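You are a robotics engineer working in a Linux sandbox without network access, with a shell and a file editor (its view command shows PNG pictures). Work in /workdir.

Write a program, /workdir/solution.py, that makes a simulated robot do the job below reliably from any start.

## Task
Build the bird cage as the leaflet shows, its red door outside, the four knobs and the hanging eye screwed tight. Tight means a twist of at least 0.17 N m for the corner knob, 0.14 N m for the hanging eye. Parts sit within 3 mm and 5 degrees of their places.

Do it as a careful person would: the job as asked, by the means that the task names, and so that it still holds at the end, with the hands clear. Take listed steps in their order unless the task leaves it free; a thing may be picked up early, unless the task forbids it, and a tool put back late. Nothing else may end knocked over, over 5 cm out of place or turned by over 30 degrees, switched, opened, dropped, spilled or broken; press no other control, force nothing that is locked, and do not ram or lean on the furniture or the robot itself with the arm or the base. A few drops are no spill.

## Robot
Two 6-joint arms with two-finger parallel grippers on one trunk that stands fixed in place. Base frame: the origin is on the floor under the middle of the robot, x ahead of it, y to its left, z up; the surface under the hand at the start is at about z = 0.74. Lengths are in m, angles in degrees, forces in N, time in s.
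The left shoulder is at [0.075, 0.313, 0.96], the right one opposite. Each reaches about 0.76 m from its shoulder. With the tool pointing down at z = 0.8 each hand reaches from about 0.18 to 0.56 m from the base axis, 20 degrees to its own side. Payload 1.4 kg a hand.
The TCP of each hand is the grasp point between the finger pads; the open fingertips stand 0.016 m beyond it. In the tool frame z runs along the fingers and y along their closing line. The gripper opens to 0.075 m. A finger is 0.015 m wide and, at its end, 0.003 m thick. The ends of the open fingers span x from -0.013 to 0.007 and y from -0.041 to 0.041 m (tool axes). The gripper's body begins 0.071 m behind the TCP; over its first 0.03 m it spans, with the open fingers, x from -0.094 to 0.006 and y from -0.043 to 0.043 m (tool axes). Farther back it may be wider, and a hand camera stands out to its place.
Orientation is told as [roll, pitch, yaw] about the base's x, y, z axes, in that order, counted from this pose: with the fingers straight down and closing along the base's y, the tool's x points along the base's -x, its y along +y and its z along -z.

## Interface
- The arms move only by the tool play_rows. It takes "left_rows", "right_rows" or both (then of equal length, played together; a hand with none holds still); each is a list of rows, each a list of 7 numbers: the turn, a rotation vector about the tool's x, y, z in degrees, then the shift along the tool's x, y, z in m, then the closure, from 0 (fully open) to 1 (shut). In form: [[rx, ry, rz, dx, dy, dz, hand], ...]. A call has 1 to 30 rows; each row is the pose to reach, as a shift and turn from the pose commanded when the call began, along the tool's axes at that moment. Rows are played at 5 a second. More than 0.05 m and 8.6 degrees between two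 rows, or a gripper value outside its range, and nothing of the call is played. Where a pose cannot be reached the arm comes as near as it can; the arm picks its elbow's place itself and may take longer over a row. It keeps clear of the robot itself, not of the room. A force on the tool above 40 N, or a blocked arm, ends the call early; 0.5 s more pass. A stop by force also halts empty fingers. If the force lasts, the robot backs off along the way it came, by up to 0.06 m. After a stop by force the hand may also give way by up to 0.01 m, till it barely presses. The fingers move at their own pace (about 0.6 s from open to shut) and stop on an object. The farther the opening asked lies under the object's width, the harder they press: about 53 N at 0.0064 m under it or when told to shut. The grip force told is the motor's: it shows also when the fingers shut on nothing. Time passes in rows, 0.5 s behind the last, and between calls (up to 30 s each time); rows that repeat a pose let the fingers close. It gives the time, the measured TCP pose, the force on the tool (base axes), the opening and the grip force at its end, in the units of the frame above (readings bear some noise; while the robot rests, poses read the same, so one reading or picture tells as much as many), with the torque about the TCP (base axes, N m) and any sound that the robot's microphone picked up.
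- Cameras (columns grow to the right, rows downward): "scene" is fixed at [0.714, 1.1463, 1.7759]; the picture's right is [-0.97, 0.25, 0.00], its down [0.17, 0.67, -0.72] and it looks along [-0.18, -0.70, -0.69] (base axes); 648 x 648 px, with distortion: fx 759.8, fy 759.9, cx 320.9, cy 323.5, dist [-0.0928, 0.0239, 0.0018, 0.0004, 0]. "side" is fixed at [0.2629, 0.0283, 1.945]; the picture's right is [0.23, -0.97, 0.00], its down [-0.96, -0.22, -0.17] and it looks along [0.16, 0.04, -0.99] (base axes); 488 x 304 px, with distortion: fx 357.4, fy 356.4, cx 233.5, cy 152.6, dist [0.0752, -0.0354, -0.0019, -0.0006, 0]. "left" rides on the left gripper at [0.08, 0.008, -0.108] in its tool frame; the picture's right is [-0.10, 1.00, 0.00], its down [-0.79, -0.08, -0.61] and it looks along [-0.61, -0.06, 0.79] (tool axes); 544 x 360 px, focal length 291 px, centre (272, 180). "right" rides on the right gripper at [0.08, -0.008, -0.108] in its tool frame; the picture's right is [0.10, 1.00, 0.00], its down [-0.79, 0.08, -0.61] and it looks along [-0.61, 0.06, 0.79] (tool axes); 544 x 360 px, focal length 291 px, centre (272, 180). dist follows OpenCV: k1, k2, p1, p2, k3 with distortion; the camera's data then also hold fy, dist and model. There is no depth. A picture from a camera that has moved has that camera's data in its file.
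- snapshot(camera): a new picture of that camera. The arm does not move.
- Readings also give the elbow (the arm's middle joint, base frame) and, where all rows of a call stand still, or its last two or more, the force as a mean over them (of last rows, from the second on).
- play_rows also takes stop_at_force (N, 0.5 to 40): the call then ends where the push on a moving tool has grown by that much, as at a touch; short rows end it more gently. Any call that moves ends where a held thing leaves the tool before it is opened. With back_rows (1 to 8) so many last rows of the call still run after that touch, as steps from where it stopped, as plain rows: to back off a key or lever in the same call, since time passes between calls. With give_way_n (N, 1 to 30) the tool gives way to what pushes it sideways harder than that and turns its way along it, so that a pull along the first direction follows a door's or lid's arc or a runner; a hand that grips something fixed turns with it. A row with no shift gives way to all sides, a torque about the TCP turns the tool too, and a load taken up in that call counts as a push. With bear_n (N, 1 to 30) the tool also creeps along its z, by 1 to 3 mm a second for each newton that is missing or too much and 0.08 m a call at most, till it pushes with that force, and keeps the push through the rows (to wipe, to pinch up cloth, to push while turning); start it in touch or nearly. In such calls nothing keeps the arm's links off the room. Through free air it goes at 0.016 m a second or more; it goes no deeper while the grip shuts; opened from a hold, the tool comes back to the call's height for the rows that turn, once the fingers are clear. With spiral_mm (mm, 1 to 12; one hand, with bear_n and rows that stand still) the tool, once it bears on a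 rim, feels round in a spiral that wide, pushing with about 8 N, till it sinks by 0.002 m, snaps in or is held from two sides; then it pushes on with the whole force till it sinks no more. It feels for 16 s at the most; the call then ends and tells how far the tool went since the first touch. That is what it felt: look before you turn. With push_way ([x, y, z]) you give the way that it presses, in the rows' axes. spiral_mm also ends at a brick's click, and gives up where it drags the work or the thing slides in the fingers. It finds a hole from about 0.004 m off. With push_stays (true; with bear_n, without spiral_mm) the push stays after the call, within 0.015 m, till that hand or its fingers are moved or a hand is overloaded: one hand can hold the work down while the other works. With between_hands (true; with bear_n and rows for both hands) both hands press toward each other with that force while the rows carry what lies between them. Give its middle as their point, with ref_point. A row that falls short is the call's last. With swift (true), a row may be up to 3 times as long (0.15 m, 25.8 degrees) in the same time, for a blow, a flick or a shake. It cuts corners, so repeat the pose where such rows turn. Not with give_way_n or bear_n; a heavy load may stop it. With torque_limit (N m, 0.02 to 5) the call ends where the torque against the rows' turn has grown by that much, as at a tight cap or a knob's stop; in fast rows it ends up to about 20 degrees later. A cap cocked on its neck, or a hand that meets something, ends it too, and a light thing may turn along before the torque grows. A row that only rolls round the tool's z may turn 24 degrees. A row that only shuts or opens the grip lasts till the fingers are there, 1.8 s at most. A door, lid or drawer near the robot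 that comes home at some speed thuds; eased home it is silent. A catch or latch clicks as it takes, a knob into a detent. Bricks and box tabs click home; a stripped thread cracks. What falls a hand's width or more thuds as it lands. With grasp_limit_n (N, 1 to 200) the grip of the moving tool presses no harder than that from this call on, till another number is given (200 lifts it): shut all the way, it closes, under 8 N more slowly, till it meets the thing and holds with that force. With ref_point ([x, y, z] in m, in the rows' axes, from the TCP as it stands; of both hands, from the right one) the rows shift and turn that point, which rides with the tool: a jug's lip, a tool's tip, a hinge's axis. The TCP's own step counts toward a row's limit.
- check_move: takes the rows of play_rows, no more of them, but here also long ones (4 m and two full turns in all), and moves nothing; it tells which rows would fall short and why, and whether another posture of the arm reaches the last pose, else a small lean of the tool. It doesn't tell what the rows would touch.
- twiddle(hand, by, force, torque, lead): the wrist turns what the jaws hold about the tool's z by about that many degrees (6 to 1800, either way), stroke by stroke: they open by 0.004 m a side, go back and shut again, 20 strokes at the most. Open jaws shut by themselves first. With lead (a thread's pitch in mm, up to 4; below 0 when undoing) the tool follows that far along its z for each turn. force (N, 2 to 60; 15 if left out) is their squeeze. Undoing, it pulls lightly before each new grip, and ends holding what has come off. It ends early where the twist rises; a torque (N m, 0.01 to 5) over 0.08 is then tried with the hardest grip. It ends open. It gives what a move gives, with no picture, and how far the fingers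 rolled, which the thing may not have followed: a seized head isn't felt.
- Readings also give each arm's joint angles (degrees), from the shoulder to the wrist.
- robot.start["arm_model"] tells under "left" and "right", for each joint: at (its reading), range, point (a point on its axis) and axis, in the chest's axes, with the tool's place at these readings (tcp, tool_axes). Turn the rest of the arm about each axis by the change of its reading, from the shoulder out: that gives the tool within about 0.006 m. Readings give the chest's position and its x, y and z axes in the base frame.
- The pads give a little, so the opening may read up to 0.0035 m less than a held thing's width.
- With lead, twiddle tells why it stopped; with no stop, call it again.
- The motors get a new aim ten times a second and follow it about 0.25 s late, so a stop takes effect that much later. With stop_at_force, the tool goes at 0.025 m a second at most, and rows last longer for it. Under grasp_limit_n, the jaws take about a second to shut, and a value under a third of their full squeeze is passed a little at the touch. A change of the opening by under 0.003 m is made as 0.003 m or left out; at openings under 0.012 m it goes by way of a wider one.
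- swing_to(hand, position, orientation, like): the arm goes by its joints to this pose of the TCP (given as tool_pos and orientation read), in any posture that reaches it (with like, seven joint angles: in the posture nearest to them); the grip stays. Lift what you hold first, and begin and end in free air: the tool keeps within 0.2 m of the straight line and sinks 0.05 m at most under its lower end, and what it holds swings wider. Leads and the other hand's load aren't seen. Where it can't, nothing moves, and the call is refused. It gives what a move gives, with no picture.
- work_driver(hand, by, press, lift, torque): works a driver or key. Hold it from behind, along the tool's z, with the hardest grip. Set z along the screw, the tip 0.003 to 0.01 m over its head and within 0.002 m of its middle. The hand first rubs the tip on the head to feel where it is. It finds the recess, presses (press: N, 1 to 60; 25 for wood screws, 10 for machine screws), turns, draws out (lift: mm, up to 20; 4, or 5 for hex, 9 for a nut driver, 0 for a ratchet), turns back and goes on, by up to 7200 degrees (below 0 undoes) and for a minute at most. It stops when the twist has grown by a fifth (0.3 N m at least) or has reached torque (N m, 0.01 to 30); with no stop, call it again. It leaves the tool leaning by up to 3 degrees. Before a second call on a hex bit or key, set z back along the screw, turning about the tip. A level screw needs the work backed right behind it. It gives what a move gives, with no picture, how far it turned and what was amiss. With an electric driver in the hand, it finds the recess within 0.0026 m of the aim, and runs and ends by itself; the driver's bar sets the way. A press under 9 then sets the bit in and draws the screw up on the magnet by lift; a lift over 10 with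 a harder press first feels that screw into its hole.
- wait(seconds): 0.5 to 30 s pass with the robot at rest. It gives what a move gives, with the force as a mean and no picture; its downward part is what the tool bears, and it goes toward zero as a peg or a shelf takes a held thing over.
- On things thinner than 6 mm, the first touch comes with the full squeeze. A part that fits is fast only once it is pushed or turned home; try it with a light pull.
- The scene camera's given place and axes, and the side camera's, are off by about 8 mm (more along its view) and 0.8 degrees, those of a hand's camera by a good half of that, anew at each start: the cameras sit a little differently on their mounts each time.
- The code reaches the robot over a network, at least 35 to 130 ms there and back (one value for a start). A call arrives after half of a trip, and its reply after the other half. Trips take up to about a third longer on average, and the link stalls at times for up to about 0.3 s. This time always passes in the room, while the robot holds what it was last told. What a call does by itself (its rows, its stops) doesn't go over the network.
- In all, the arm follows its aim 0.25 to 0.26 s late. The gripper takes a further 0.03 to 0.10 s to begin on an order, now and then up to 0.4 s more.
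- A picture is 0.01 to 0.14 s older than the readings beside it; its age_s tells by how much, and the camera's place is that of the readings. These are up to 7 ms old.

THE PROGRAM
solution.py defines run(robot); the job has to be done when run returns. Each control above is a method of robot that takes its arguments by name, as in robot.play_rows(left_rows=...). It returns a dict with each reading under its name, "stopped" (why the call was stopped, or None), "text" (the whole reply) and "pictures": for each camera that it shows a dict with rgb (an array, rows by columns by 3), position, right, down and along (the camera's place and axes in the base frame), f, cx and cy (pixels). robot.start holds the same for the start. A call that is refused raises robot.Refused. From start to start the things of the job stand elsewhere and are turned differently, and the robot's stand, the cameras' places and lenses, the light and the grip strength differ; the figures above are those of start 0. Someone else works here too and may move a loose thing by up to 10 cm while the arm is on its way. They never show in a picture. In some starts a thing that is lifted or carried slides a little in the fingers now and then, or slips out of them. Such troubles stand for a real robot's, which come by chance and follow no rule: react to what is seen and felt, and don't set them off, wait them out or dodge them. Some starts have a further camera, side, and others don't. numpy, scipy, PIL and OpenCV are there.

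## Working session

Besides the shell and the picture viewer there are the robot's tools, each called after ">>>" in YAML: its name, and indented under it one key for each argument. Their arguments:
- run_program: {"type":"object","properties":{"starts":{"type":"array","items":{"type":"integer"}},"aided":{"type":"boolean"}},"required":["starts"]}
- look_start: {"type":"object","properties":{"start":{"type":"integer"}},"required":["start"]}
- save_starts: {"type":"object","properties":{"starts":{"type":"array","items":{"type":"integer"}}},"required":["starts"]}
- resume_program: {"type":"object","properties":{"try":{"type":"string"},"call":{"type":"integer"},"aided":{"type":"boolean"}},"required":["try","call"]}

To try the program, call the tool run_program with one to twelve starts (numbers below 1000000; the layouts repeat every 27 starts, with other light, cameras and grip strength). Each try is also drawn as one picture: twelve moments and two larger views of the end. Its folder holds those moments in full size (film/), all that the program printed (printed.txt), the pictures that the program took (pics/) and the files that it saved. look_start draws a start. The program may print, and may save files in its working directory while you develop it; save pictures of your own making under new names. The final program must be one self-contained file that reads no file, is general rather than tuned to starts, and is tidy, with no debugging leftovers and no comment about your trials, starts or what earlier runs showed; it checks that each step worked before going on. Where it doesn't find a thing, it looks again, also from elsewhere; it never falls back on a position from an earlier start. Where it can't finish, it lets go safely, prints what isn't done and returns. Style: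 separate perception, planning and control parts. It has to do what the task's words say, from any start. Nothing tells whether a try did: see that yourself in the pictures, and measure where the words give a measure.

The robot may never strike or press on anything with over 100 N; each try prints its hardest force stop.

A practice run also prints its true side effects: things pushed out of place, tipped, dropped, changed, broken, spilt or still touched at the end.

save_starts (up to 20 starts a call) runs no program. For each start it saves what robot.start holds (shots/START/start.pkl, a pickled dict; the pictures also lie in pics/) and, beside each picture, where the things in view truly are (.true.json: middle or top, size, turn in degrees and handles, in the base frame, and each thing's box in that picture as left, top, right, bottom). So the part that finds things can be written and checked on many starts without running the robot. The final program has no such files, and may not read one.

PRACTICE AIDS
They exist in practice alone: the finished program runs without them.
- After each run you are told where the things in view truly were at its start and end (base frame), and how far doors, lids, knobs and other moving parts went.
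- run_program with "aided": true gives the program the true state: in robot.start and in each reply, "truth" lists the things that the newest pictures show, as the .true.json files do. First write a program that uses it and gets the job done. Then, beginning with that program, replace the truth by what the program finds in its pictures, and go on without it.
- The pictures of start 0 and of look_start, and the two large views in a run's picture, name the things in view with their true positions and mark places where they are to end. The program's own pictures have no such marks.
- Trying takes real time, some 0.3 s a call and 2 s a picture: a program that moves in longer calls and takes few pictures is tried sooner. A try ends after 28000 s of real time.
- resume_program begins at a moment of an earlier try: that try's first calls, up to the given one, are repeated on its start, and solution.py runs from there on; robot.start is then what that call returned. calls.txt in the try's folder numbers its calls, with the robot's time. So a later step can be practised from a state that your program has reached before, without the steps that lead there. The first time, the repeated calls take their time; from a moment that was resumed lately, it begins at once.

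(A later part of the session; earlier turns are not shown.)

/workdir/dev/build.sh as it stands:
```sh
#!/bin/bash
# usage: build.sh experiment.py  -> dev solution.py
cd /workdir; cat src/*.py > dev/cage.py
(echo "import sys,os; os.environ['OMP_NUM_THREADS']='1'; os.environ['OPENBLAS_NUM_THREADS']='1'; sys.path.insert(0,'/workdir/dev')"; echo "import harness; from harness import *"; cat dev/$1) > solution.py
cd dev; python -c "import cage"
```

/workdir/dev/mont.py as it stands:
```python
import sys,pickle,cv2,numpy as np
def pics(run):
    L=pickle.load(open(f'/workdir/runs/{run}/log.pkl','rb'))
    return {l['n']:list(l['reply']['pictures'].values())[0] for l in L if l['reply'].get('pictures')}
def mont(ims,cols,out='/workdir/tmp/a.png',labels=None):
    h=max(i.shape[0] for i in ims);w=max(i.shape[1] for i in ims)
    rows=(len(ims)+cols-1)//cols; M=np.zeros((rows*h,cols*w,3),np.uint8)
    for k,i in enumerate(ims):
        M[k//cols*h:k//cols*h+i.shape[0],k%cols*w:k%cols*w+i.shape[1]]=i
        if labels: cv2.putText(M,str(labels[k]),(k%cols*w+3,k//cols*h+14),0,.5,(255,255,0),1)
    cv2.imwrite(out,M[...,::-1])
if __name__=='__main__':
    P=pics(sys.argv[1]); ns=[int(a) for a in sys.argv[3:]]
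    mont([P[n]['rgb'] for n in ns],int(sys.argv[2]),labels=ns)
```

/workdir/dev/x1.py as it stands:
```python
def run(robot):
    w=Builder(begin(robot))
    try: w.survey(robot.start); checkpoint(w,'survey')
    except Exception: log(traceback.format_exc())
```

```bash
cd /workdir; cat src/f_world.py
```

```text
# ---------------------------------------------------------------------------- perception: the model of the room

STATE_SIZE = 240
ON_TABLE = spread((1, 1, 0.15), (0.05, 0.05, 1))
SUPPORTED = 0.16


class Belief:
    """One Gaussian over the errors of all that is estimated: arms, cameras and things."""

    def __init__(self):
        self.cov, self.owners, self.used = np.zeros((STATE_SIZE, STATE_SIZE)), [], 0

    def add(self, owner, covariance):
        span = slice(self.used, self.used + len(covariance))
        self.cov[span, span], self.used = covariance, span.stop
        self.owners.append(owner)
        return span

    def renew(self, span, slopes, noise):
        """Makes a span of the errors a linear function of the present errors, plus noise."""
        rows = slopes @ self.cov
        self.cov[span], self.cov[:, span] = rows, rows.T
        self.cov[span, span] = rows @ slopes.T + noise

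    def learn(self, slopes, sharpness, pull):
        """Takes in a measurement of slopes @ errors, given by its information matrix and vector."""
        cross = self.cov @ slopes.T
        gain = np.linalg.inv(np.eye(len(pull)) + sharpness @ slopes @ cross)
        change = cross @ gain @ pull
        self.cov -= cross @ gain @ sharpness @ cross.T
        self.cov = (self.cov + self.cov.T) / 2
        for owner in self.owners:
            owner.correct(change[owner.span])


class Room:
    """The base frame."""

    def pose(self):
        return np.eye(4)

    def slopes(self):
        """How the pose shifts and turns with the belief's errors."""
        return np.zeros((6, STATE_SIZE))

    def seen_from(self, other):
        """The pose in another frame, and its slopes there."""
        T, F = self.pose(), other.pose()
        return inv(F) @ T, twice(F[:3, :3].T) @ (self.slopes() - lever(T[:3, 3] - F[:3, 3]) @ other.slopes())


class Frame(Room):
    """A frame that rides on a parent, at a pose that is estimated."""

    def __init__(self, belief, parent, local, covariance):
        self.belief, self.parent, self.local = belief, parent, local
        self.span = belief.add(self, covariance)

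    def pose(self):
        return self.parent.pose() @ self.local

    def slopes(self):
        R = self.parent.pose()[:3, :3]
        slopes = lever(R @ self.local[:3, 3]) @ self.parent.slopes()
        slopes[:, self.span] += twice(R)
        return slopes

    def correct(self, change):
        self.local = nudge(self.local, change)

    def reset(self, parent, local, covariance):
        self.parent, self.local = parent, local
        self.belief.renew(self.span, np.zeros((6, STATE_SIZE)), covariance)

    def attach(self, parent):
        self.local, slopes = self.seen_from(parent)
        self.parent = parent
        self.belief.renew(self.span, slopes, 0)

    def loosen(self, covariance, about=(0, 0, 0)):
        """Allows for an unseen move about one of its own points, given along the parent's axes."""
        carry = lever(-self.local[:3, :3] @ about)
        self.belief.cov[self.span, self.span] += carry @ covariance @ carry.T


class Tool(Room):
    """An arm's true tool frame: its joints are off by offsets, drift, sag and backlash, its foot by a pose."""

    DRIFT = np.array([0.05, 0.04, 0.04, 0.05, 0.06, 0.06]) * DEG

    def __init__(self, belief, hand):
        self.belief, self.arm, self.hand = belief, Kinematics(hand), hand
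        self.arm.foot = nudge(self.arm.foot, np.array([0, 0, 0, 0.1, -0.9, 0]) * DEG)
        self.errors = np.array([np.zeros(6), np.zeros(6), (0, 0.05, 0.1, 0.35, 1.7, 0), (-0.15, -0.02, 0, 0, -0.05, -0.02)]) * DEG
        sizes = np.concatenate([np.array([0.7, 0.7, 0.7, 3.5, 1.5, 2.7]) * DEG, self.DRIFT,
                                np.array([0, 0.04, 0.1, 0.3, 0.5, 0.3, 0.05, 0.02, 0.02, 0.02, 0.04, 0.03]) * DEG,
                                np.full(3, 0.006), np.array([0.3, 0.5, 0.05]) * DEG])
        root = np.diag(sizes)
        working = self.arm.inverse(pose((0.4, 0.25 * self.arm.side, 0.85), TOOL_DOWN))
        root[24:27, :6] = -self.arm.jacobian(working)[:3] * sizes[:6]
        self.span = belief.add(self, root @ root.T)
        self.reading, self.lash, self.opening, self.cache = working, np.zeros(6), FULL_OPENING, None

    def read(self, reading, opening, way=()):
        """Takes in new readings of the joints, which got there by the given way."""
        steps = np.diff(np.vstack([self.reading, *way, reading]), axis=0)
        for step in steps[:-1] if len(way) else steps:
            self.lash = np.clip(self.lash + step / (0.3 * DEG), -1, 1)
        kept = math.exp(-np.linalg.norm(steps, axis=1).sum() / (15 * DEG))
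        drift = slice(self.span.start + 6, self.span.start + 12)
        self.belief.renew(drift, kept * np.eye(STATE_SIZE)[drift], (1 - kept ** 2) * np.diag(self.DRIFT ** 2))
        self.errors[1] *= kept
        self.reading, self.opening, self.cache = reading, opening, None

    def strain(self, size):
        """Allows for the links' bending under a new load or a touch."""
        drift = slice(self.span.start + 6, self.span.start + 12)
        self.belief.cov[drift, drift] += np.diag((size * np.array([0.5, 0.3, 0.3, 0.6, 1, 1])) ** 2)

    def state(self):
        if self.cache is None:
            weight = self.arm.weight(self.reading + self.errors[0])
            factors = np.array([np.ones(6), np.ones(6), weight, self.lash])
            q = self.reading + (factors * self.errors).sum(0)
            T, slopes = self.arm.forward(q), np.zeros((6, STATE_SIZE))
            slopes[:, self.span] = np.hstack([np.tile(self.arm.jacobian(q), 4) * factors.ravel(),
                                              lever(T[:3, 3] - self.arm.foot[:3, 3])])
            self.cache = q, T, slopes
        return self.cache

    def joints(self):
        return self.state()[0]

    def pose(self):
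        return self.state()[1]

    def slopes(self):
        return self.state()[2]

    def readings_at(self, q, lash=0.0):
        """What the joints read when they truly stand at q."""
        return q - self.errors[0] - self.errors[1] - self.errors[2] * self.arm.weight(q) - self.errors[3] * lash

    def correct(self, change):
        self.errors += change[:24].reshape(4, 6)
        self.arm.foot, self.cache = nudge(self.arm.foot, change[24:]), None


class Thing(Frame):
    """A part of the kit or of the furniture."""

    def __init__(self, belief, parent, name):
        super().__init__(belief, parent, np.eye(4), ON_TABLE)
        self.name, self.kind = name, KINDS[name.split()[0]]
        self.known, self.grasp = False, None

    def middle(self):
        return apply(self.pose(), self.kind.middle)

    def line(self):
        """The thing and those that carry it."""
        return [self] + (self.parent.line() if isinstance(self.parent, Thing) else [])


class World:
    """What is known of the arms, the cameras and the things, and how pictures improve on it."""

    COUNTS = {"cup": 2, "perch": 2, "post": 4, "short": 2, "knob": 4}

    def __init__(self):
        self.belief, self.room, self.rng = Belief(), Room(), np.random.default_rng(1)
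        self.tools = {hand: Tool(self.belief, hand) for hand in HANDS}
        self.cameras = {hand: Frame(self.belief, tool, tool.arm.mount, spread((3, 3, 4.5), 0.3)) for hand, tool in self.tools.items()}
        names = [f"{kind} {k + 1}" if kind in self.COUNTS else kind for kind in KINDS for k in range(self.COUNTS.get(kind, 1))]
        self.things = {name: Thing(self.belief, self.room, name) for name in names}
        # A hand's camera always sees what that hand holds from the same side, and so always with the same error.
        self.guises = {hand: Frame(self.belief, self.room, np.eye(4), ON_TABLE) for hand in HANDS}

    def known(self):
        return [thing for thing in self.things.values() if all(one.known for one in thing.line())]

    def family(self, thing):
        """A thing and the parts that are fitted to it."""
        return [thing] + [one for one in self.things.values() if one.known and thing in one.line()[1:]]

    def assembly(self, thing):
        """What a thing looks like with the parts that are fitted to it."""
        family, shape = self.family(thing), Shape()
        for one in family:
            shape.include(one.kind.shape, inv(thing.pose()) @ one.pose())
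        return Kind(shape) if len(family) > 1 else thing.kind

    def all(self, kind):
        return [thing for thing in self.things.values() if thing.kind is KINDS[kind]]

    def held(self, hand):
        return next((thing for thing in self.known() if thing.parent is self.tools[hand]), None)

    def hold(self, thing):
        """The hold that a hand has on a thing, as it now sits in the fingers."""
        return Hold(thing.parent.hand, Grasp(inv(thing.local), thing.grasp.hold, thing.grasp.opening, 0.0))

    def take(self, name, data):
        """Makes a picture of a camera's data, with the robot blanked out."""
        picture = Picture(data)
        if name not in self.cameras:
            self.cameras[name] = Frame(self.belief, self.room, picture.given, spread(9, 0.7))
        picture.name, picture.camera, picture.place = name, self.cameras[name], self.cameras[name].pose()
        self.blank_out(picture, {hand: tool.joints() for hand, tool in self.tools.items()})
        return picture

    def blank_out(self, picture, joints):
        for hand, tool in self.tools.items():
            centres, radii = tool.arm.body(joints[hand], tool.opening)
            slopes = tool.seen_from(picture.camera)[1][:3]
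            doubt = 1.5 * math.sqrt(np.linalg.eigvalsh(slopes @ self.belief.cov @ slopes.T)[-1])
            first = len(tool.arm.balls) if hand == picture.name else 0
            picture.hide(apply(inv(picture.place), centres[0, first:]), 1.2 * radii[first:] + doubt + 0.5 * MM)
        if picture.name in HANDS:
            picture.sight[PALM_ROW:] = 0

    def foresee(self, hand, q, camera, thing, group):
        """How far off, across its way down, a thing would be known to be after a hand's view of it and a group."""
        picture = Picture(dict(rgb=np.zeros((360, 544, 3), np.uint8), f=291, cx=272, cy=180, position=camera[:3, 3],
                               right=camera[:3, 0], down=camera[:3, 1], along=camera[:3, 2]))
        picture.name, picture.camera, picture.place = hand, self.cameras[hand], camera
        self.blank_out(picture, {name: q if name == hand else tool.joints() for name, tool in self.tools.items()})
        things = self.known()
        placed = [(one.kind.shape, inv(camera) @ one.pose()) for one in things]
        marks = Marks(picture, placed, [i for i, one in enumerate(things) if one is thing or one in group])
        marks.offsets, marks.fits = np.zeros((len(marks.pixel), 1)), 0.6 * marks.due(slice(None))[:, None] ** 2
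        T, error = inv(camera) @ thing.pose(), np.zeros((6, 6))
        for rows in map(np.flatnonzero, (marks.body == things.index(thing), marks.body != things.index(thing))):
            weak = np.linalg.inv(spread(10, 5))
            seen = marks.settle(rows, marks.slopes(rows, T[:3, 3]), np.zeros(6), weak, np.zeros(6), (0.8,)).sharpness if len(rows) else 0
            error += np.linalg.inv(seen + weak) + self.floor(picture, T)
        turn = twice(camera[:3, :3])
        return self.doubt(thing, group[0], np.linalg.inv(turn @ error @ turn.T))

    def doubt(self, thing, target, gained=0):
        """How far a thing's lower corners may be off, across their way down to a target, with some more information."""
        slopes = twice(target.pose()[:3, :3]) @ thing.seen_from(target)[1]
        after = np.linalg.inv(np.linalg.inv(slopes @ self.belief.cov @ slopes.T + spread(0.1, 0.05)) + gained)
        ends = [lever(thing.pose()[:3, :3] @ (corner * (1, 1, 0)))[:2] for corner in (thing.kind.shape.lo, thing.kind.shape.hi)]
        return math.sqrt(np.mean([np.trace(end @ after @ end.T) for end in ends]))

    def sight_fingers(self, hand, data):
        """Learns from the outline of a hand's open fingers how its camera sits on it."""
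        picture, tool = Picture(data), self.tools[hand]
        T, slopes = tool.seen_from(self.cameras[hand])
        guess, evidence = fit_body(lambda U: FingerMarks(picture, U, tool.opening), T, slopes @ self.belief.cov @ slopes.T,
                                   36, self.rng)
        if evidence.support > 0.45:
            self.take_in(T, slopes, guess, evidence, spread(0.15, 0.15))
        return evidence.support

    def take_in(self, T, slopes, guess, evidence, floor):
        """Takes in the evidence of edges that were sought round a guess, trusting it less where it surprises."""
        expected = slopes @ self.belief.cov @ slopes.T
        pull = evidence.pull - evidence.sharpness @ gap(T, guess)
        move = expected @ np.linalg.solve(np.eye(6) + evidence.sharpness @ (expected + floor), pull)
        surprise = move @ np.linalg.solve(expected + 1e-12 * np.eye(6), move)
        soften = np.linalg.inv(np.eye(6) + evidence.sharpness @ (floor + max(surprise / 16 - 1, 0) * expected))
        self.belief.learn(slopes, soften @ evidence.sharpness, soften @ pull)

    def apparent(self, picture, thing):
        """The frame in which a thing appears to a picture's camera."""
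        return self.guises[picture.name] if thing.parent is self.tools.get(picture.name) else thing

    def placed(self, picture, things):
        into = inv(picture.camera.pose())
        return [(thing.kind.shape, into @ self.apparent(picture, thing).pose()) for thing in things]

    def blur(self, marks, rows, slopes, origin):
        """By how many pixels marks may be off."""
        rates = marks.slopes(rows, origin)
        return math.sqrt(np.mean(rates @ (slopes @ self.belief.cov @ slopes.T) * rates) * 6)

    def observe(self, picture, only=None):
        """Fits the known things to a picture; gives the support that each thing in view finds there."""
        things, supports, leaders = self.known(), {}, set()
        frames = [self.apparent(picture, thing) for thing in things]
        pending = [i for i, thing in enumerate(things) if only is None or thing in only]
        while pending:
            placed = self.placed(picture, things)
            marks = Marks(picture, placed, pending)
            rows = {i: np.flatnonzero(marks.body == i) for i in pending}
            pending = [i for i in pending if len(rows[i]) >= 10]
            blurs = {i: self.blur(marks, rows[i], frames[i].seen_from(picture.camera)[1], placed[i][1][:3, 3]) for i in pending}
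            done = sorted((i for i in pending if blurs[i] < 1.6), key=lambda i: -len(rows[i]))
            if done:
                marks.search(4, 3)
                for i in done:
                    supports[things[i]] = self.refine(marks, rows[i], frames[i], placed[i][1])
            elif pending:
                lead = min(pending, key=lambda i: blurs[i] / len(rows[i]) ** 2)
                into = twice(inv(picture.camera.pose())[:3, :3] @ things[lead].pose()[:3, :3])
                group = [i for i in pending if i == lead or lead not in leaders and self.blur(
                    marks, rows[i], into @ frames[i].seen_from(frames[lead])[1], placed[i][1][:3, 3]) < min(3, blurs[lead] / 2)]
                support = self.lock(picture, frames[lead], placed, lead, group, blurs[lead])
                leaders.add(lead)
                if len(group) == 1:
                    supports[things[lead]], done = support, [lead]
            pending = [i for i in pending if i not in done]
        picture.place = picture.camera.pose()
        return supports

    def floor(self, picture, T):
        """The part of a fit's error that more edges do not lessen."""
        distance, ray = max(np.linalg.norm(T[:3, 3]), 0.1), np.append(T[:3, 3], np.zeros(3))
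        return spread(0.05 + 0.12 * distance / picture.f / MM, 0.05) + 0.002 ** 2 * np.outer(ray, ray)

    def refine(self, marks, rows, thing, guess):
        T, slopes = thing.seen_from(marks.picture.camera)
        mean, precision = gap(T, guess), np.linalg.inv(slopes @ self.belief.cov @ slopes.T + self.floor(marks.picture, T))
        evidence = marks.settle(rows, marks.slopes(rows, guess[:3, 3]), mean, precision, mean, (2, 1.4, 1, 0.8, 0.8))
        if evidence.support > SUPPORTED:
            self.take_in(T, slopes, guess, evidence, self.floor(marks.picture, T))
        return evidence.support

    def lock(self, picture, thing, placed, lead, group, blur):
        """Seeks a thing whose place is in doubt, together with those that are well known relative to it."""
        T, slopes = thing.seen_from(picture.camera)

        def make_marks(U):
            carry = U @ inv(T)
            return Marks(picture, [(shape, carry @ V if i in group else V) for i, (shape, V) in enumerate(placed)], group)

        floor = self.floor(picture, T) * (1 if len(group) == 1 else 9)
        guess, evidence = fit_body(make_marks, T, slopes @ self.belief.cov @ slopes.T + floor, min(3.5 * blur, 60), self.rng)
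        if evidence and evidence.support > SUPPORTED:
            self.take_in(T, slopes, guess, evidence, floor)
        return evidence.support if evidence else 0.0

    def grip(self, thing, hold):
        """Notes that a hand has shut on a thing, which the pads have then squared and centred."""
        tool, grasp = self.tools[hold.hand], hold.grasp
        thing.attach(tool)
        thing.grasp = grasp
        tool.strain(0.2 * DEG)
        thing.loosen(spread((0.7, 2, 0.7), (3, 1.5, 3)), grasp.centre)
        guise, axes = self.guises[hold.hand], twice(thing.local[:3, :3].T @ self.cameras[hold.hand].local[:3, :3])
        guise.reset(thing, np.eye(4), 0)
        guise.loosen(axes @ spread((0.15, 0.2, 1.5), (0.8, 0.8, 0.15)) @ axes.T, grasp.centre)
        centre, across = apply(thing.local, grasp.centre), thing.local[:3, :3] @ grasp.across
        slopes = np.zeros((3, STATE_SIZE))
        slopes[:, thing.span] = np.vstack([lever(centre - thing.local[:3, 3])[1], lever(across)[[0, 2]] * (0, 0, 0, 1, 1, 1)])
        sharpness = np.diag(np.array([0.4 * MM, *[(1 if grasp.flat else 3) * DEG] * 2]) ** -2)
        self.belief.learn(slopes, sharpness, -sharpness @ (centre[1], across[0], across[2]))

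    def expect(self, thing, parent, local, covariance):
        """Takes in that a thing must be near a pose in another frame."""
        T, slopes = thing.seen_from(parent)
        sharpness = np.linalg.inv(covariance)
        self.belief.learn(slopes, sharpness, sharpness @ gap(local, T))
```

```bash
cd /workdir; cat src/g_find.py; cat src/c_arm.py
```

```text
# ---------------------------------------------------------------------------- perception: finding things

def likeness(tones, material):
    """The probability density of tones under a material."""
    x, y = unit(TONES[material, 1:] - GREY)
    scaled = (tones - TONES[material]) @ (np.array([(1, 0, 0), (0, x, -y), (0, y, x)]) / TONE_SPREADS[material])
    return np.exp(-0.5 * (scaled ** 2).sum(-1)) / (15.7 * TONE_SPREADS[material].prod())


class Chart:
    """How much better each material explains each pixel than the things that are known do."""

    def __init__(self, picture, into, things):
        self.picture, self.into = picture, into
        self.placed = [(thing.kind.shape, into @ thing.pose()) for thing in things]
        shown, self.depth = np.zeros_like(picture.sight, np.uint8), np.full_like(picture.sight, 9)
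        if things:
            shown, self.depth = Tracer(picture, self.placed).render()
        tones = tone(picture.smooth)
        v, u = np.mgrid[:picture.height:4, :picture.width:4].reshape(2, -1)
        ahead = (np.abs(self.hits(u, v, TABLE_Z)[:, :2] - (0.6, 0)) < (0.25, 0.45)).all(1)
        bare = (shown[v, u] == TABLE) | ahead & (shown[v, u] == UNKNOWN)
        cast, sample = np.zeros(3), tones[v, u][bare & (picture.sight[v, u] > 50)]
        for _ in range(4):
            weights = likeness(sample - cast, TABLE)
            cast = weights @ (sample - TONES[TABLE]) * (0.4, 0.7, 0.7) / (weights.sum() + 2000)
        like = np.array([likeness(tones - cast, material) for material in range(len(TONES))], np.float32)
        expected = np.max([like[m] * cv2.dilate(np.uint8(shown == m), np.ones((3, 3))) for m in np.unique(shown)], 0)
        self.gain = np.log((like + 0.4) / (expected + 0.4))
        self.gain[:, (shown == PAPER) | (picture.sight < 50)] = 0

    def hits(self, u, v, height):
        """Where the rays of pixels meet a level plane."""
        camera = inv(self.into)
        rays = self.picture.rays(np.column_stack([u, v])) @ camera[:3, :3].T
        return camera[:3, 3] + rays * ((height - camera[2, 3]) / np.minimum(rays[:, 2], -0.05))[:, None]

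    def score(self, kind, poses, count):
        """How well each of the poses explains the picture's colours."""
        chosen = np.linspace(0, len(kind.points) - 1, count).astype(int)
        poses = self.into @ poses
        turn = poses[:, :3, :3].transpose(0, 2, 1)
        points = kind.points[chosen] @ turn + poses[:, None, :3, 3]
        depth = np.maximum(points[..., 2], 0.03)
        area = np.maximum(-(kind.normals[chosen] @ turn * points).sum(2), 0) / depth ** 3
        u, v = np.rint(self.picture.project(points)).astype(int).transpose(2, 0, 1)
        inside = (u >= 0) & (v >= 0) & (u < self.picture.width) & (v < self.picture.height)
        u, v = u * inside, v * inside
        gain = self.gain[kind.materials[chosen], v, u] * (inside & (depth < self.depth[v, u] + 0.01))
        pixels = area.sum(1) * kind.area * len(kind.points) / count * self.picture.f ** 2
        return (gain * area).sum(1) / (area.sum(1) + 1e-9) * np.log1p(pixels / 100) / 3

    def support(self, kind, T, rng):
        """The best support that the picture's edges give to a pose near T, weighted by their number, and that pose."""
        slip, tip = 2 + 60 * kind.radius, 0.5 if kind.radius > 0.05 else 5
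        carry = twice(self.into[:3, :3]) @ lever(-T[:3, :3] @ kind.middle)
        reach = np.clip(2.5 * slip * MM * self.picture.f / np.linalg.norm(apply(self.into @ T, kind.middle)), 5, 30)
        guess, evidence = fit_body(lambda U: Marks(self.picture, self.placed + [(kind.shape, U)], [len(self.placed)]),
                                   self.into @ T, carry @ spread((slip, slip, 2), (tip, tip, 8)) @ carry.T, reach, rng)
        if evidence is None:
            return 0.0, T
        return (evidence.support - SUPPORTED) * math.log1p(evidence.count / 20), inv(self.into) @ nudge(guess, evidence.move)


class Finder:
    """Searches pictures for things that lie at unknown places."""

    def __init__(self, world):
        self.world, self.rng = world, world.rng

    def charts(self, pictures):
        return [Chart(picture, inv(picture.place if picture.name in HANDS else picture.camera.pose()), self.world.known())
                for picture in pictures]

    def ground(self, points, kind):
        """The height of the table, or of a flat thing on it, under points."""
        height = np.full(points.shape[:-1], TABLE_Z)
        for thing in (self.world.things[name] for name in ("rack", "base")):
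            if thing.known and kind.radius < 0.13:
                shape = thing.kind.shape
                over = (np.abs(apply(inv(thing.pose()), points) - shape.centre[0]) < shape.half[0])[..., :2].all(-1)
                height[over] = TABLE_Z + 2 * shape.half[0, 2]
        return height

    def lay(self, kind, rests, places):
        """Poses of a kind at rest, from rows of x, y and yaw."""
        poses = np.tile(np.eye(4), (len(places), 1, 1))
        poses[:, :3, :3], poses[:, :2, 3] = turns(2, places[:, 2]), places[:, :2]
        poses[:, 2, 3] = self.ground(poses[:, :3, 3], kind)
        return poses @ np.array(kind.rests)[rests]

    def guesses(self, kind, chart, count):
        """Rests and places that put a point of the kind on a pixel of that point's colour."""
        material = np.bincount(kind.materials, (kind.normals[:, 2] > 0.5) + 0.3).argmax()
        odds = np.maximum(chart.gain[material].ravel() - 0.7, 0).astype(float) ** 2 + 1e-9
        v, u = np.divmod(self.rng.choice(len(odds), count, p=odds / odds.sum()), chart.picture.width)
        rests, yaw = self.rng.integers(len(kind.rests), size=count), self.rng.uniform(-math.pi, math.pi, count)
        rest = np.array(kind.rests)[rests]
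        spot = kind.points[self.rng.choice(np.flatnonzero(kind.materials == material), count)]
        spot = np.einsum("nij,nj->ni", turns(2, yaw), np.einsum("nij,nj->ni", rest[:, :3, :3], spot) + rest[:, :3, 3])
        return rests, np.column_stack([(chart.hits(u, v, TABLE_Z + spot[:, 2]) - spot)[:, :2], yaw])

    def search(self, kind, charts, allowed, tries=6):
        """The likeliest resting poses of a kind with their scores, the best first."""
        def score(rests, places, count):
            poses = self.lay(kind, rests, places)
            return sum(chart.score(kind, poses, count) for chart in charts) - 99.0 * ~allowed(places)

        rests, places = map(np.concatenate, zip(*(self.guesses(kind, chart, 12000 // len(charts)) for chart in charts)))
        rests, places = rests[allowed(places)][:5000], places[allowed(places)][:5000]
        scores, found = score(rests, places, 60), []
        while len(found) < tries and scores.max(initial=-99) > -50:
            best = scores.argmax()
            rest, cloud = rests[best], places[best:best + 1]
            for size in (0.2, 0.12, 0.07, 0.04, 0.025):
                jitter = self.rng.normal(size=(120, 3)) * size * (kind.radius, kind.radius, 1.6)
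                cloud = np.vstack([cloud, cloud[self.rng.integers(len(cloud), size=120)] + jitter])
                merits = score(np.full(len(cloud), rest), cloud, 240)
                cloud = cloud[np.argsort(-merits)[:8]]
            T = self.lay(kind, [rest], cloud[:1])[0]
            supports, fitted = zip(*(chart.support(kind, T, self.rng) for chart in charts))
            U = fitted[np.argmax(supports)]
            cloud[0] = (*apply(U, kind.middle)[:2], cloud[0, 2] + gap(U, T)[5])
            found.append((merits.max() + 4 * sum(supports), self.lay(kind, [rest], cloud[:1])[0]))
            period = 2 * math.pi / len(kind.twins) if kind.rests[rest][2, 2] > 0.99 else 2 * math.pi
            for centre in (places[best], cloud[0]):
                alike = (rests == rest) & (np.abs(wrap(places[:, 2] - centre[2], period)) < 35 * DEG)
                scores[alike & (np.linalg.norm(places[:, :2] - centre[:2], axis=1) < kind.radius)] = -99
        return sorted(found, key=lambda pair: -pair[0])

    def on_table(self, places):
        table = self.world.things["table"]
        if not table.known:
            return (places[:, 0] > 0.2) & (places[:, 0] < 0.95) & (np.abs(places[:, 1]) < 0.8)
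        local = apply(inv(table.pose()), places * (1, 1, 0))
        return (np.abs(local) < table.kind.shape.hi)[:, :2].all(1)

    def best(self, thing, charts, near=None, within=0.15, looks=None):
        """The best score and pose for a thing on the table, clear of the others of its size."""
        others = [one.middle()[:2] for one in self.world.known() if one is not thing and one.parent is self.world.room
                  and 0.6 < one.kind.radius / thing.kind.radius < 1.6 and one.kind.radius < 0.05]

        def allowed(places):
            ok = self.on_table(places)
            for middle in others:
                ok &= np.linalg.norm(places[:, :2] - middle, axis=1) > 0.018
            return ok if near is None else ok & (np.linalg.norm(places[:, :2] - near[:2], axis=1) < within)

        found = self.search(looks or thing.kind, charts, allowed)
        for T in filter(lambda T: allowed(T[None, :3, 3])[0], self.berths(thing)):
            found.append((sum(chart.score(thing.kind, T[None], 240)[0] + 4 * chart.support(thing.kind, T, self.rng)[0] for chart in charts), T))
        return max(found, key=lambda pair: pair[0], default=(-math.inf, None))

    def berths(self, thing):
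        """The empty places in the rack and in the cage that a thing may have fallen into."""
        things, kind = self.world.things, thing.name.split()[0]
        rack, target = things["rack"], things["doorway" if kind == "door" else "base"]
        poses = [rack.pose() @ local for name, local in SLOTS.items() if rack.known and name.split()[0] == kind]
        if kind in SEATS and thing.grasp:
            poses += [target.pose() @ pose(WAYS[kind].thread * EZ) @ seat for seat in SEATS[kind]]
        others = [one.pose()[:3, 3] for one in self.world.all(kind) if one.known]
        return [T for T in poses if all(np.linalg.norm(T[:3, 3] - place) > 0.015 for place in others)]

    def settle(self, thing, T):
        """Notes that a thing has been found at about the pose T."""
        small = thing.kind.radius < 0.05
        thing.reset(self.world.room, T, spread((0, 0, 0.1), 0.05))
        thing.loosen(spread((4, 4, 1.5), (5, 5, 12)) if small else spread((12, 12, 0), (0, 0, 3)), thing.kind.middle)
        thing.known = True

    def find(self, things, pictures, least=1.0, **where):
        """Finds lost things in pictures, the plainest first; gives those that it does not find."""
        lost = list(things)
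        for thing in lost:
            thing.known = False
        while lost:
            charts, found = self.charts(pictures), []
            firsts = {thing.kind: thing for thing in reversed(lost)}.values()
            for (score, T), thing in sorted(((self.best(thing, charts, **where), thing) for thing in firsts), key=lambda one: -one[0][0]):
                if score > least and all(np.linalg.norm(apply(T, thing.kind.middle) - one.middle())
                                         > min(one.kind.radius, thing.kind.radius) for one in found):
                    self.settle(thing, T)
                    found.append(thing)
            if not found:
                break
            lost = [thing for thing in lost if thing not in found]
        return lost

# ---------------------------------------------------------------------------- geometry: the arms

LIMITS = np.array([[-148, 173], [-88, 118], [2, 175], [-88, 88], [2, 178], [-118, 118]]) * DEG
UPPER_ARM, FOREARM, WRIST_LINK = 0.264, np.array([-0.06, 0, 0.245]), 0.0741
WRIST_TO_TCP = np.array([0.044, 0, 0.1663])
TOOL_DOWN = np.diag([-1.0, 1.0, -1.0])
FULL_OPENING = 0.075
# A finger's profile in mm: z, x of the straight edge, x of the flared edge, thickness, pad's setback.
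FINGER = np.array([
    (13.8, 6.6, -5.4, 2.5, 0.2), (10.8, 6.5, -7.7, 3.3, 0.15), (5.8, 6.4, -12.4, 4.2, 0.15), (-2.2, 6.4, -19.8, 5.65, 0.35),
    (-12.2, 6.5, -28.2, 7.4, 0.9), (-22.2, 6.7, -37.1, 11.4, 1.5), (-32.2, 6.7, -44.8, 15.55, 1.8),
    (-44.2, 6.8, -53.5, 20.6, 1.9), (-56.0, 6.8, -88.0, 24.0, 1.9)])
# The links' masses: link, centre of mass, kg.
MASSES = ((1, (0, 0, 0.13), 0.6), (2, (-0.05, 0, 0.12), 0.6), (3, (0, 0, 0.04), 0.35), (5, (0, 0, 0), 0.35),
          (6, (-0.04, 0, -0.11), 0.7))


def tool_axes(pitch, yaw, roll=0.0):
    """The tool leaning by pitch from straight down toward the heading yaw, rolled about its fingers."""
    return rot_z(yaw) @ rot_y(-pitch) @ TOOL_DOWN @ rot_z(roll)


def turns(axis, angles):
    """Rotation matrices about a coordinate axis, one for each angle."""
    R, i, j = np.zeros((len(angles), 3, 3)), (axis + 1) % 3, (axis + 2) % 3
    R[:, axis, axis], R[:, i, i], R[:, j, j] = 1, np.cos(angles), np.cos(angles)
    R[:, j, i], R[:, i, j] = np.sin(angles), -np.sin(angles)
    return R


def chain(a, b, radius, count):
    return [(*p, radius) for p in np.linspace(a, b, count)]


class Kinematics:
    """One arm's joints, and its links as balls."""

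    def __init__(self, hand):
        self.side = 1 if hand == "left" else -1
        self.foot = pose((0.06, 0.3 * self.side, 0.96))
        self.mount = pose((0.0797, 0.0077 * self.side, -0.1085), Rotation.from_matrix([
            (-0.0975 * self.side, -0.787, -0.6092), (0.9952, -0.077 * self.side, -0.0597 * self.side),
            (0, -0.6121, 0.7907)]).as_matrix())
        body = [(x, y, -84, 20) for x in (-77, -44, -11) for y in (-27, 0, 27)] + [(-44, 0, z, 31) for z in (-118, -145, -172)]
        body += [(-82, 0, -110, 16), (88, 8 * self.side, -118, 19)] + chain((-8, 0, -121), (70, 7 * self.side, -119), 7, 8)
        links = [(1, chain((0, 0, 60), (0, 0, 264), 47, 5)), (2, chain((-45, 0, 30), (-60, 0, 215), 38, 6)),
                 (3, [(0, -12, 0, 36), (0, 12, 0, 36), (-52, 0, 30, 26), (-60, 0, 72, 36)]), (6, body)]
        self.link = np.concatenate([np.full(len(balls), link) for link, balls in links])
        self.balls = np.vstack([balls for _, balls in links]) * MM
        finger = []
        for z in (12.8, 9.5, 5.8, 1.5, -4, -11, -20, -31, -44, -57):
            front, back, thick = (np.interp(-z, -FINGER[:, 0], FINGER[:, k]) for k in (1, 2, 3))
            count = int((front - back) / max(thick, 5)) + 1
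            finger += chain((front - thick / 2, thick / 2, z), (back + thick / 2, thick / 2, z), thick / 2, count)
        self.finger = np.array(finger + [(-6, 12, -72, 13), (-44, 12, -72, 13), (-80, 12, -72, 13)]) * MM

    def frames(self, q):
        """For rows of joint angles, the axes and origins of the six links and the tool."""
        q = np.atleast_2d(q)
        R = [self.foot[:3, :3] @ turns(2, -self.side * q[:, 0])]
        p = [np.tile(self.foot[:3, 3], (len(q), 1))]
        for k, offset in ((1, (0.02, 0, 0)), (2, (0, 0, UPPER_ARM)), (3, FOREARM)):
            p.append(p[-1] + R[-1] @ offset)
            R.append(R[-1] @ turns(1, q[:, k]))
        p += [p[-1] + R[-1][:, :, 2] * WRIST_LINK] * 2
        R.append(R[-1] @ turns(0, -self.side * q[:, 4]))
        R.append(R[-1] @ turns(1, q[:, 5]))
        R.append(R[-1] @ rot_x(self.side * math.pi / 2))
        p.append(p[-1] + R[-1] @ WRIST_TO_TCP)
        return np.stack(R, 1), np.stack(p, 1)

    def forward(self, q):
        """The tool's pose for joint angles, or a stack of poses for rows of them."""
        R, p = self.frames(q)
        T = np.tile(np.eye(4), (len(R), 1, 1))
        T[:, :3, :3], T[:, :3, 3] = R[:, 6], p[:, 6]
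        return T if np.ndim(q) == 2 else T[0]

    def axes(self, R):
        return np.stack([-self.side * R[:, 0, :, 2], R[:, 1, :, 1], R[:, 2, :, 1], R[:, 3, :, 1],
                         -self.side * R[:, 4, :, 0], R[:, 5, :, 1]], 1)

    def jacobian(self, q):
        """The tool's shift and turn for each joint's turn."""
        R, p = self.frames(q)
        axes = self.axes(R)[0]
        return np.vstack([np.cross(axes, p[0, 6] - p[0, :6]).T, axes.T])

    def weight(self, q):
        """The torque that the arm's own weight puts on each joint."""
        R, p = self.frames(q)
        axes, torque = self.axes(R), np.zeros((len(R), 6))
        for link, centre, mass in MASSES:
            arms = (p[:, link] + R[:, link] @ centre)[:, None] - p[:, :6]
            torque += (axes * np.cross(arms, -9.8 * mass * EZ)).sum(2) * (np.arange(6) <= link)
        return torque.reshape(np.shape(q))

    def inverse(self, T):
        """Joint angles for a pose of the tool or a stack of them; nan where the arm is too short."""
        stack = inv(self.foot) @ T.reshape(-1, 4, 4)
        wrist = stack[:, :3, 3] - stack[:, :3, :3] @ WRIST_TO_TCP
        heading = np.arctan2(wrist[:, 1], wrist[:, 0])
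        R = turns(2, -heading) @ stack[:, :3, :3]
        sway = np.arccos(np.clip(-self.side * R[:, 1, 2], -1, 1))
        lean = wrap(np.arctan2(R[:, 0, 2], R[:, 2, 2]) - 2.2) + 2.2
        rest = turns(0, self.side * sway) @ turns(1, -lean) @ R @ rot_x(-self.side * math.pi / 2)
        out = np.hypot(wrist[:, 0], wrist[:, 1]) - 0.02 - WRIST_LINK * np.sin(lean)
        up, fore = wrist[:, 2] - WRIST_LINK * np.cos(lean), np.linalg.norm(FOREARM)
        cos = (out ** 2 + up ** 2 - UPPER_ARM ** 2 - fore ** 2) / (2 * UPPER_ARM * fore)
        bend = np.where(np.abs(cos) <= 1, np.arccos(np.clip(cos, -1, 1)), np.nan)
        shoulder = np.arctan2(out, up) - np.arctan2(fore * np.sin(bend), UPPER_ARM + fore * np.cos(bend))
        elbow = bend + math.atan2(-FOREARM[0], FOREARM[2])
        q = np.stack([-self.side * heading, shoulder, elbow, lean - shoulder - elbow, sway,
                      np.arctan2(rest[:, 0, 2], rest[:, 0, 0])], 1)
        return q.reshape(T.shape[:-2] + (6,))

    def fingers(self, opening):
        one = self.finger + (0, opening / 2, 0, 0)
        return np.vstack([one, one * (1, -1, 1, 1)])

    def body(self, q, opening, extra=np.zeros((0, 4))):
        """The centres and radii of the balls of the links, the fingers and extra balls on the tool."""
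        R, p = self.frames(q)
        balls = np.vstack([self.balls, self.fingers(opening), extra])
        link = np.concatenate([self.link, np.full(len(balls) - len(self.link), 6)])
        centres = np.empty((len(R), len(balls), 3))
        for k in (1, 2, 3, 6):
            centres[:, link == k] = balls[link == k, :3] @ R[:, k].transpose(0, 2, 1) + p[:, k, None]
        return centres, balls[:, 3]


def joint_room(q):
    """How far joint angles are from their stops and from a stretched elbow or wrist; negative when out of reach."""
    room = np.minimum(q - LIMITS[:, 0], LIMITS[:, 1] - q).min(-1)
    straight = np.minimum(q[..., 2] - 22 * DEG, 75 * DEG - np.abs(q[..., 4] - math.pi / 2)) / 2
    return np.nan_to_num(np.minimum(room, straight), nan=-1.0)
```

```bash
cd /workdir/dev; ./build.sh x1.py; cat env.py; cat L
```

```text
import os
os.environ['OMP_NUM_THREADS']='1';os.environ['OPENBLAS_NUM_THREADS']='1'
import glob,pickle,json,time,sys
_s=''.join(open(f).read() for f in sorted(glob.glob('/workdir/src/*.py')))
if open('/workdir/dev/cage.py').read()!=_s: open(f'/tmp/c{os.getpid()}','w').write(_s); os.system(f'cp /tmp/c{os.getpid()} /workdir/dev/c{os.getpid()}; mv /workdir/dev/c{os.getpid()} /workdir/dev/cage.py')
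import cage,harness
from harness import *
np.set_printoptions(precision=2,suppress=True,linewidth=200)
from mont import mont
def start_of(n): return pickle.load(open(f'/workdir/shots/{n}/start.pkl','rb'))
def reading_of(d,h):
    T=pose(d[h+'_tool_pos'],Rotation.from_euler('xyz',d[h+'_orientation'],degrees=True).as_matrix()@TOOL_DOWN)
    return Kinematics(h).inverse(T)
def world_of(d):
    w=World()
    for h in HANDS: w.tools[h].read(reading_of(d,h),d[h+'_opening']); w.tools[h].lash[:]=0
    return w
def truth(start):
    T={}
    for f in glob.glob(f'/workdir/shots/{start}/pics/*.true.json'):
        for t in json.load(open(f))['things']: T[(t['name'],tuple(t['centre']))]=t
    nm={'cage base':'base','cage floor insert':'tray','short cage panel':'short','long cage panel':'long','doorway cage panel':'doorway','corner post':'post','perch':'perch','seed cup':'cup','cage roof':'roof','cage door':'door'}
    return [(nm[t['name']],t) for t in T.values()]
def ideal(rack=(.63,.33)):
    w=World()
    def put(n,T,par=None): t=w.things[n]; t.reset(par or w.room,T,ON_TABLE); t.known=True; return t
    r=put('rack',flat_pose(*rack,0)); put('table',pose((.0055,-.264,0)),r); put('leaflet',flat_pose(rack[0]+.13,rack[1]-.31,0))
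    for n,T in SLOTS.items(): put(n,T,r)
    for t in w.tools.values(): t.arm.foot[:3,:3]=np.eye(3)
    w.put=put; P=Planner(w); P.surveyed=True
    return w,P
#!/bin/bash
# log of a run without the see lines
d=$(ls -d /workdir/runs/${1}* | tail -1); grep -v '^    see' $d/log.txt | cut -c1-${2:-200}
```

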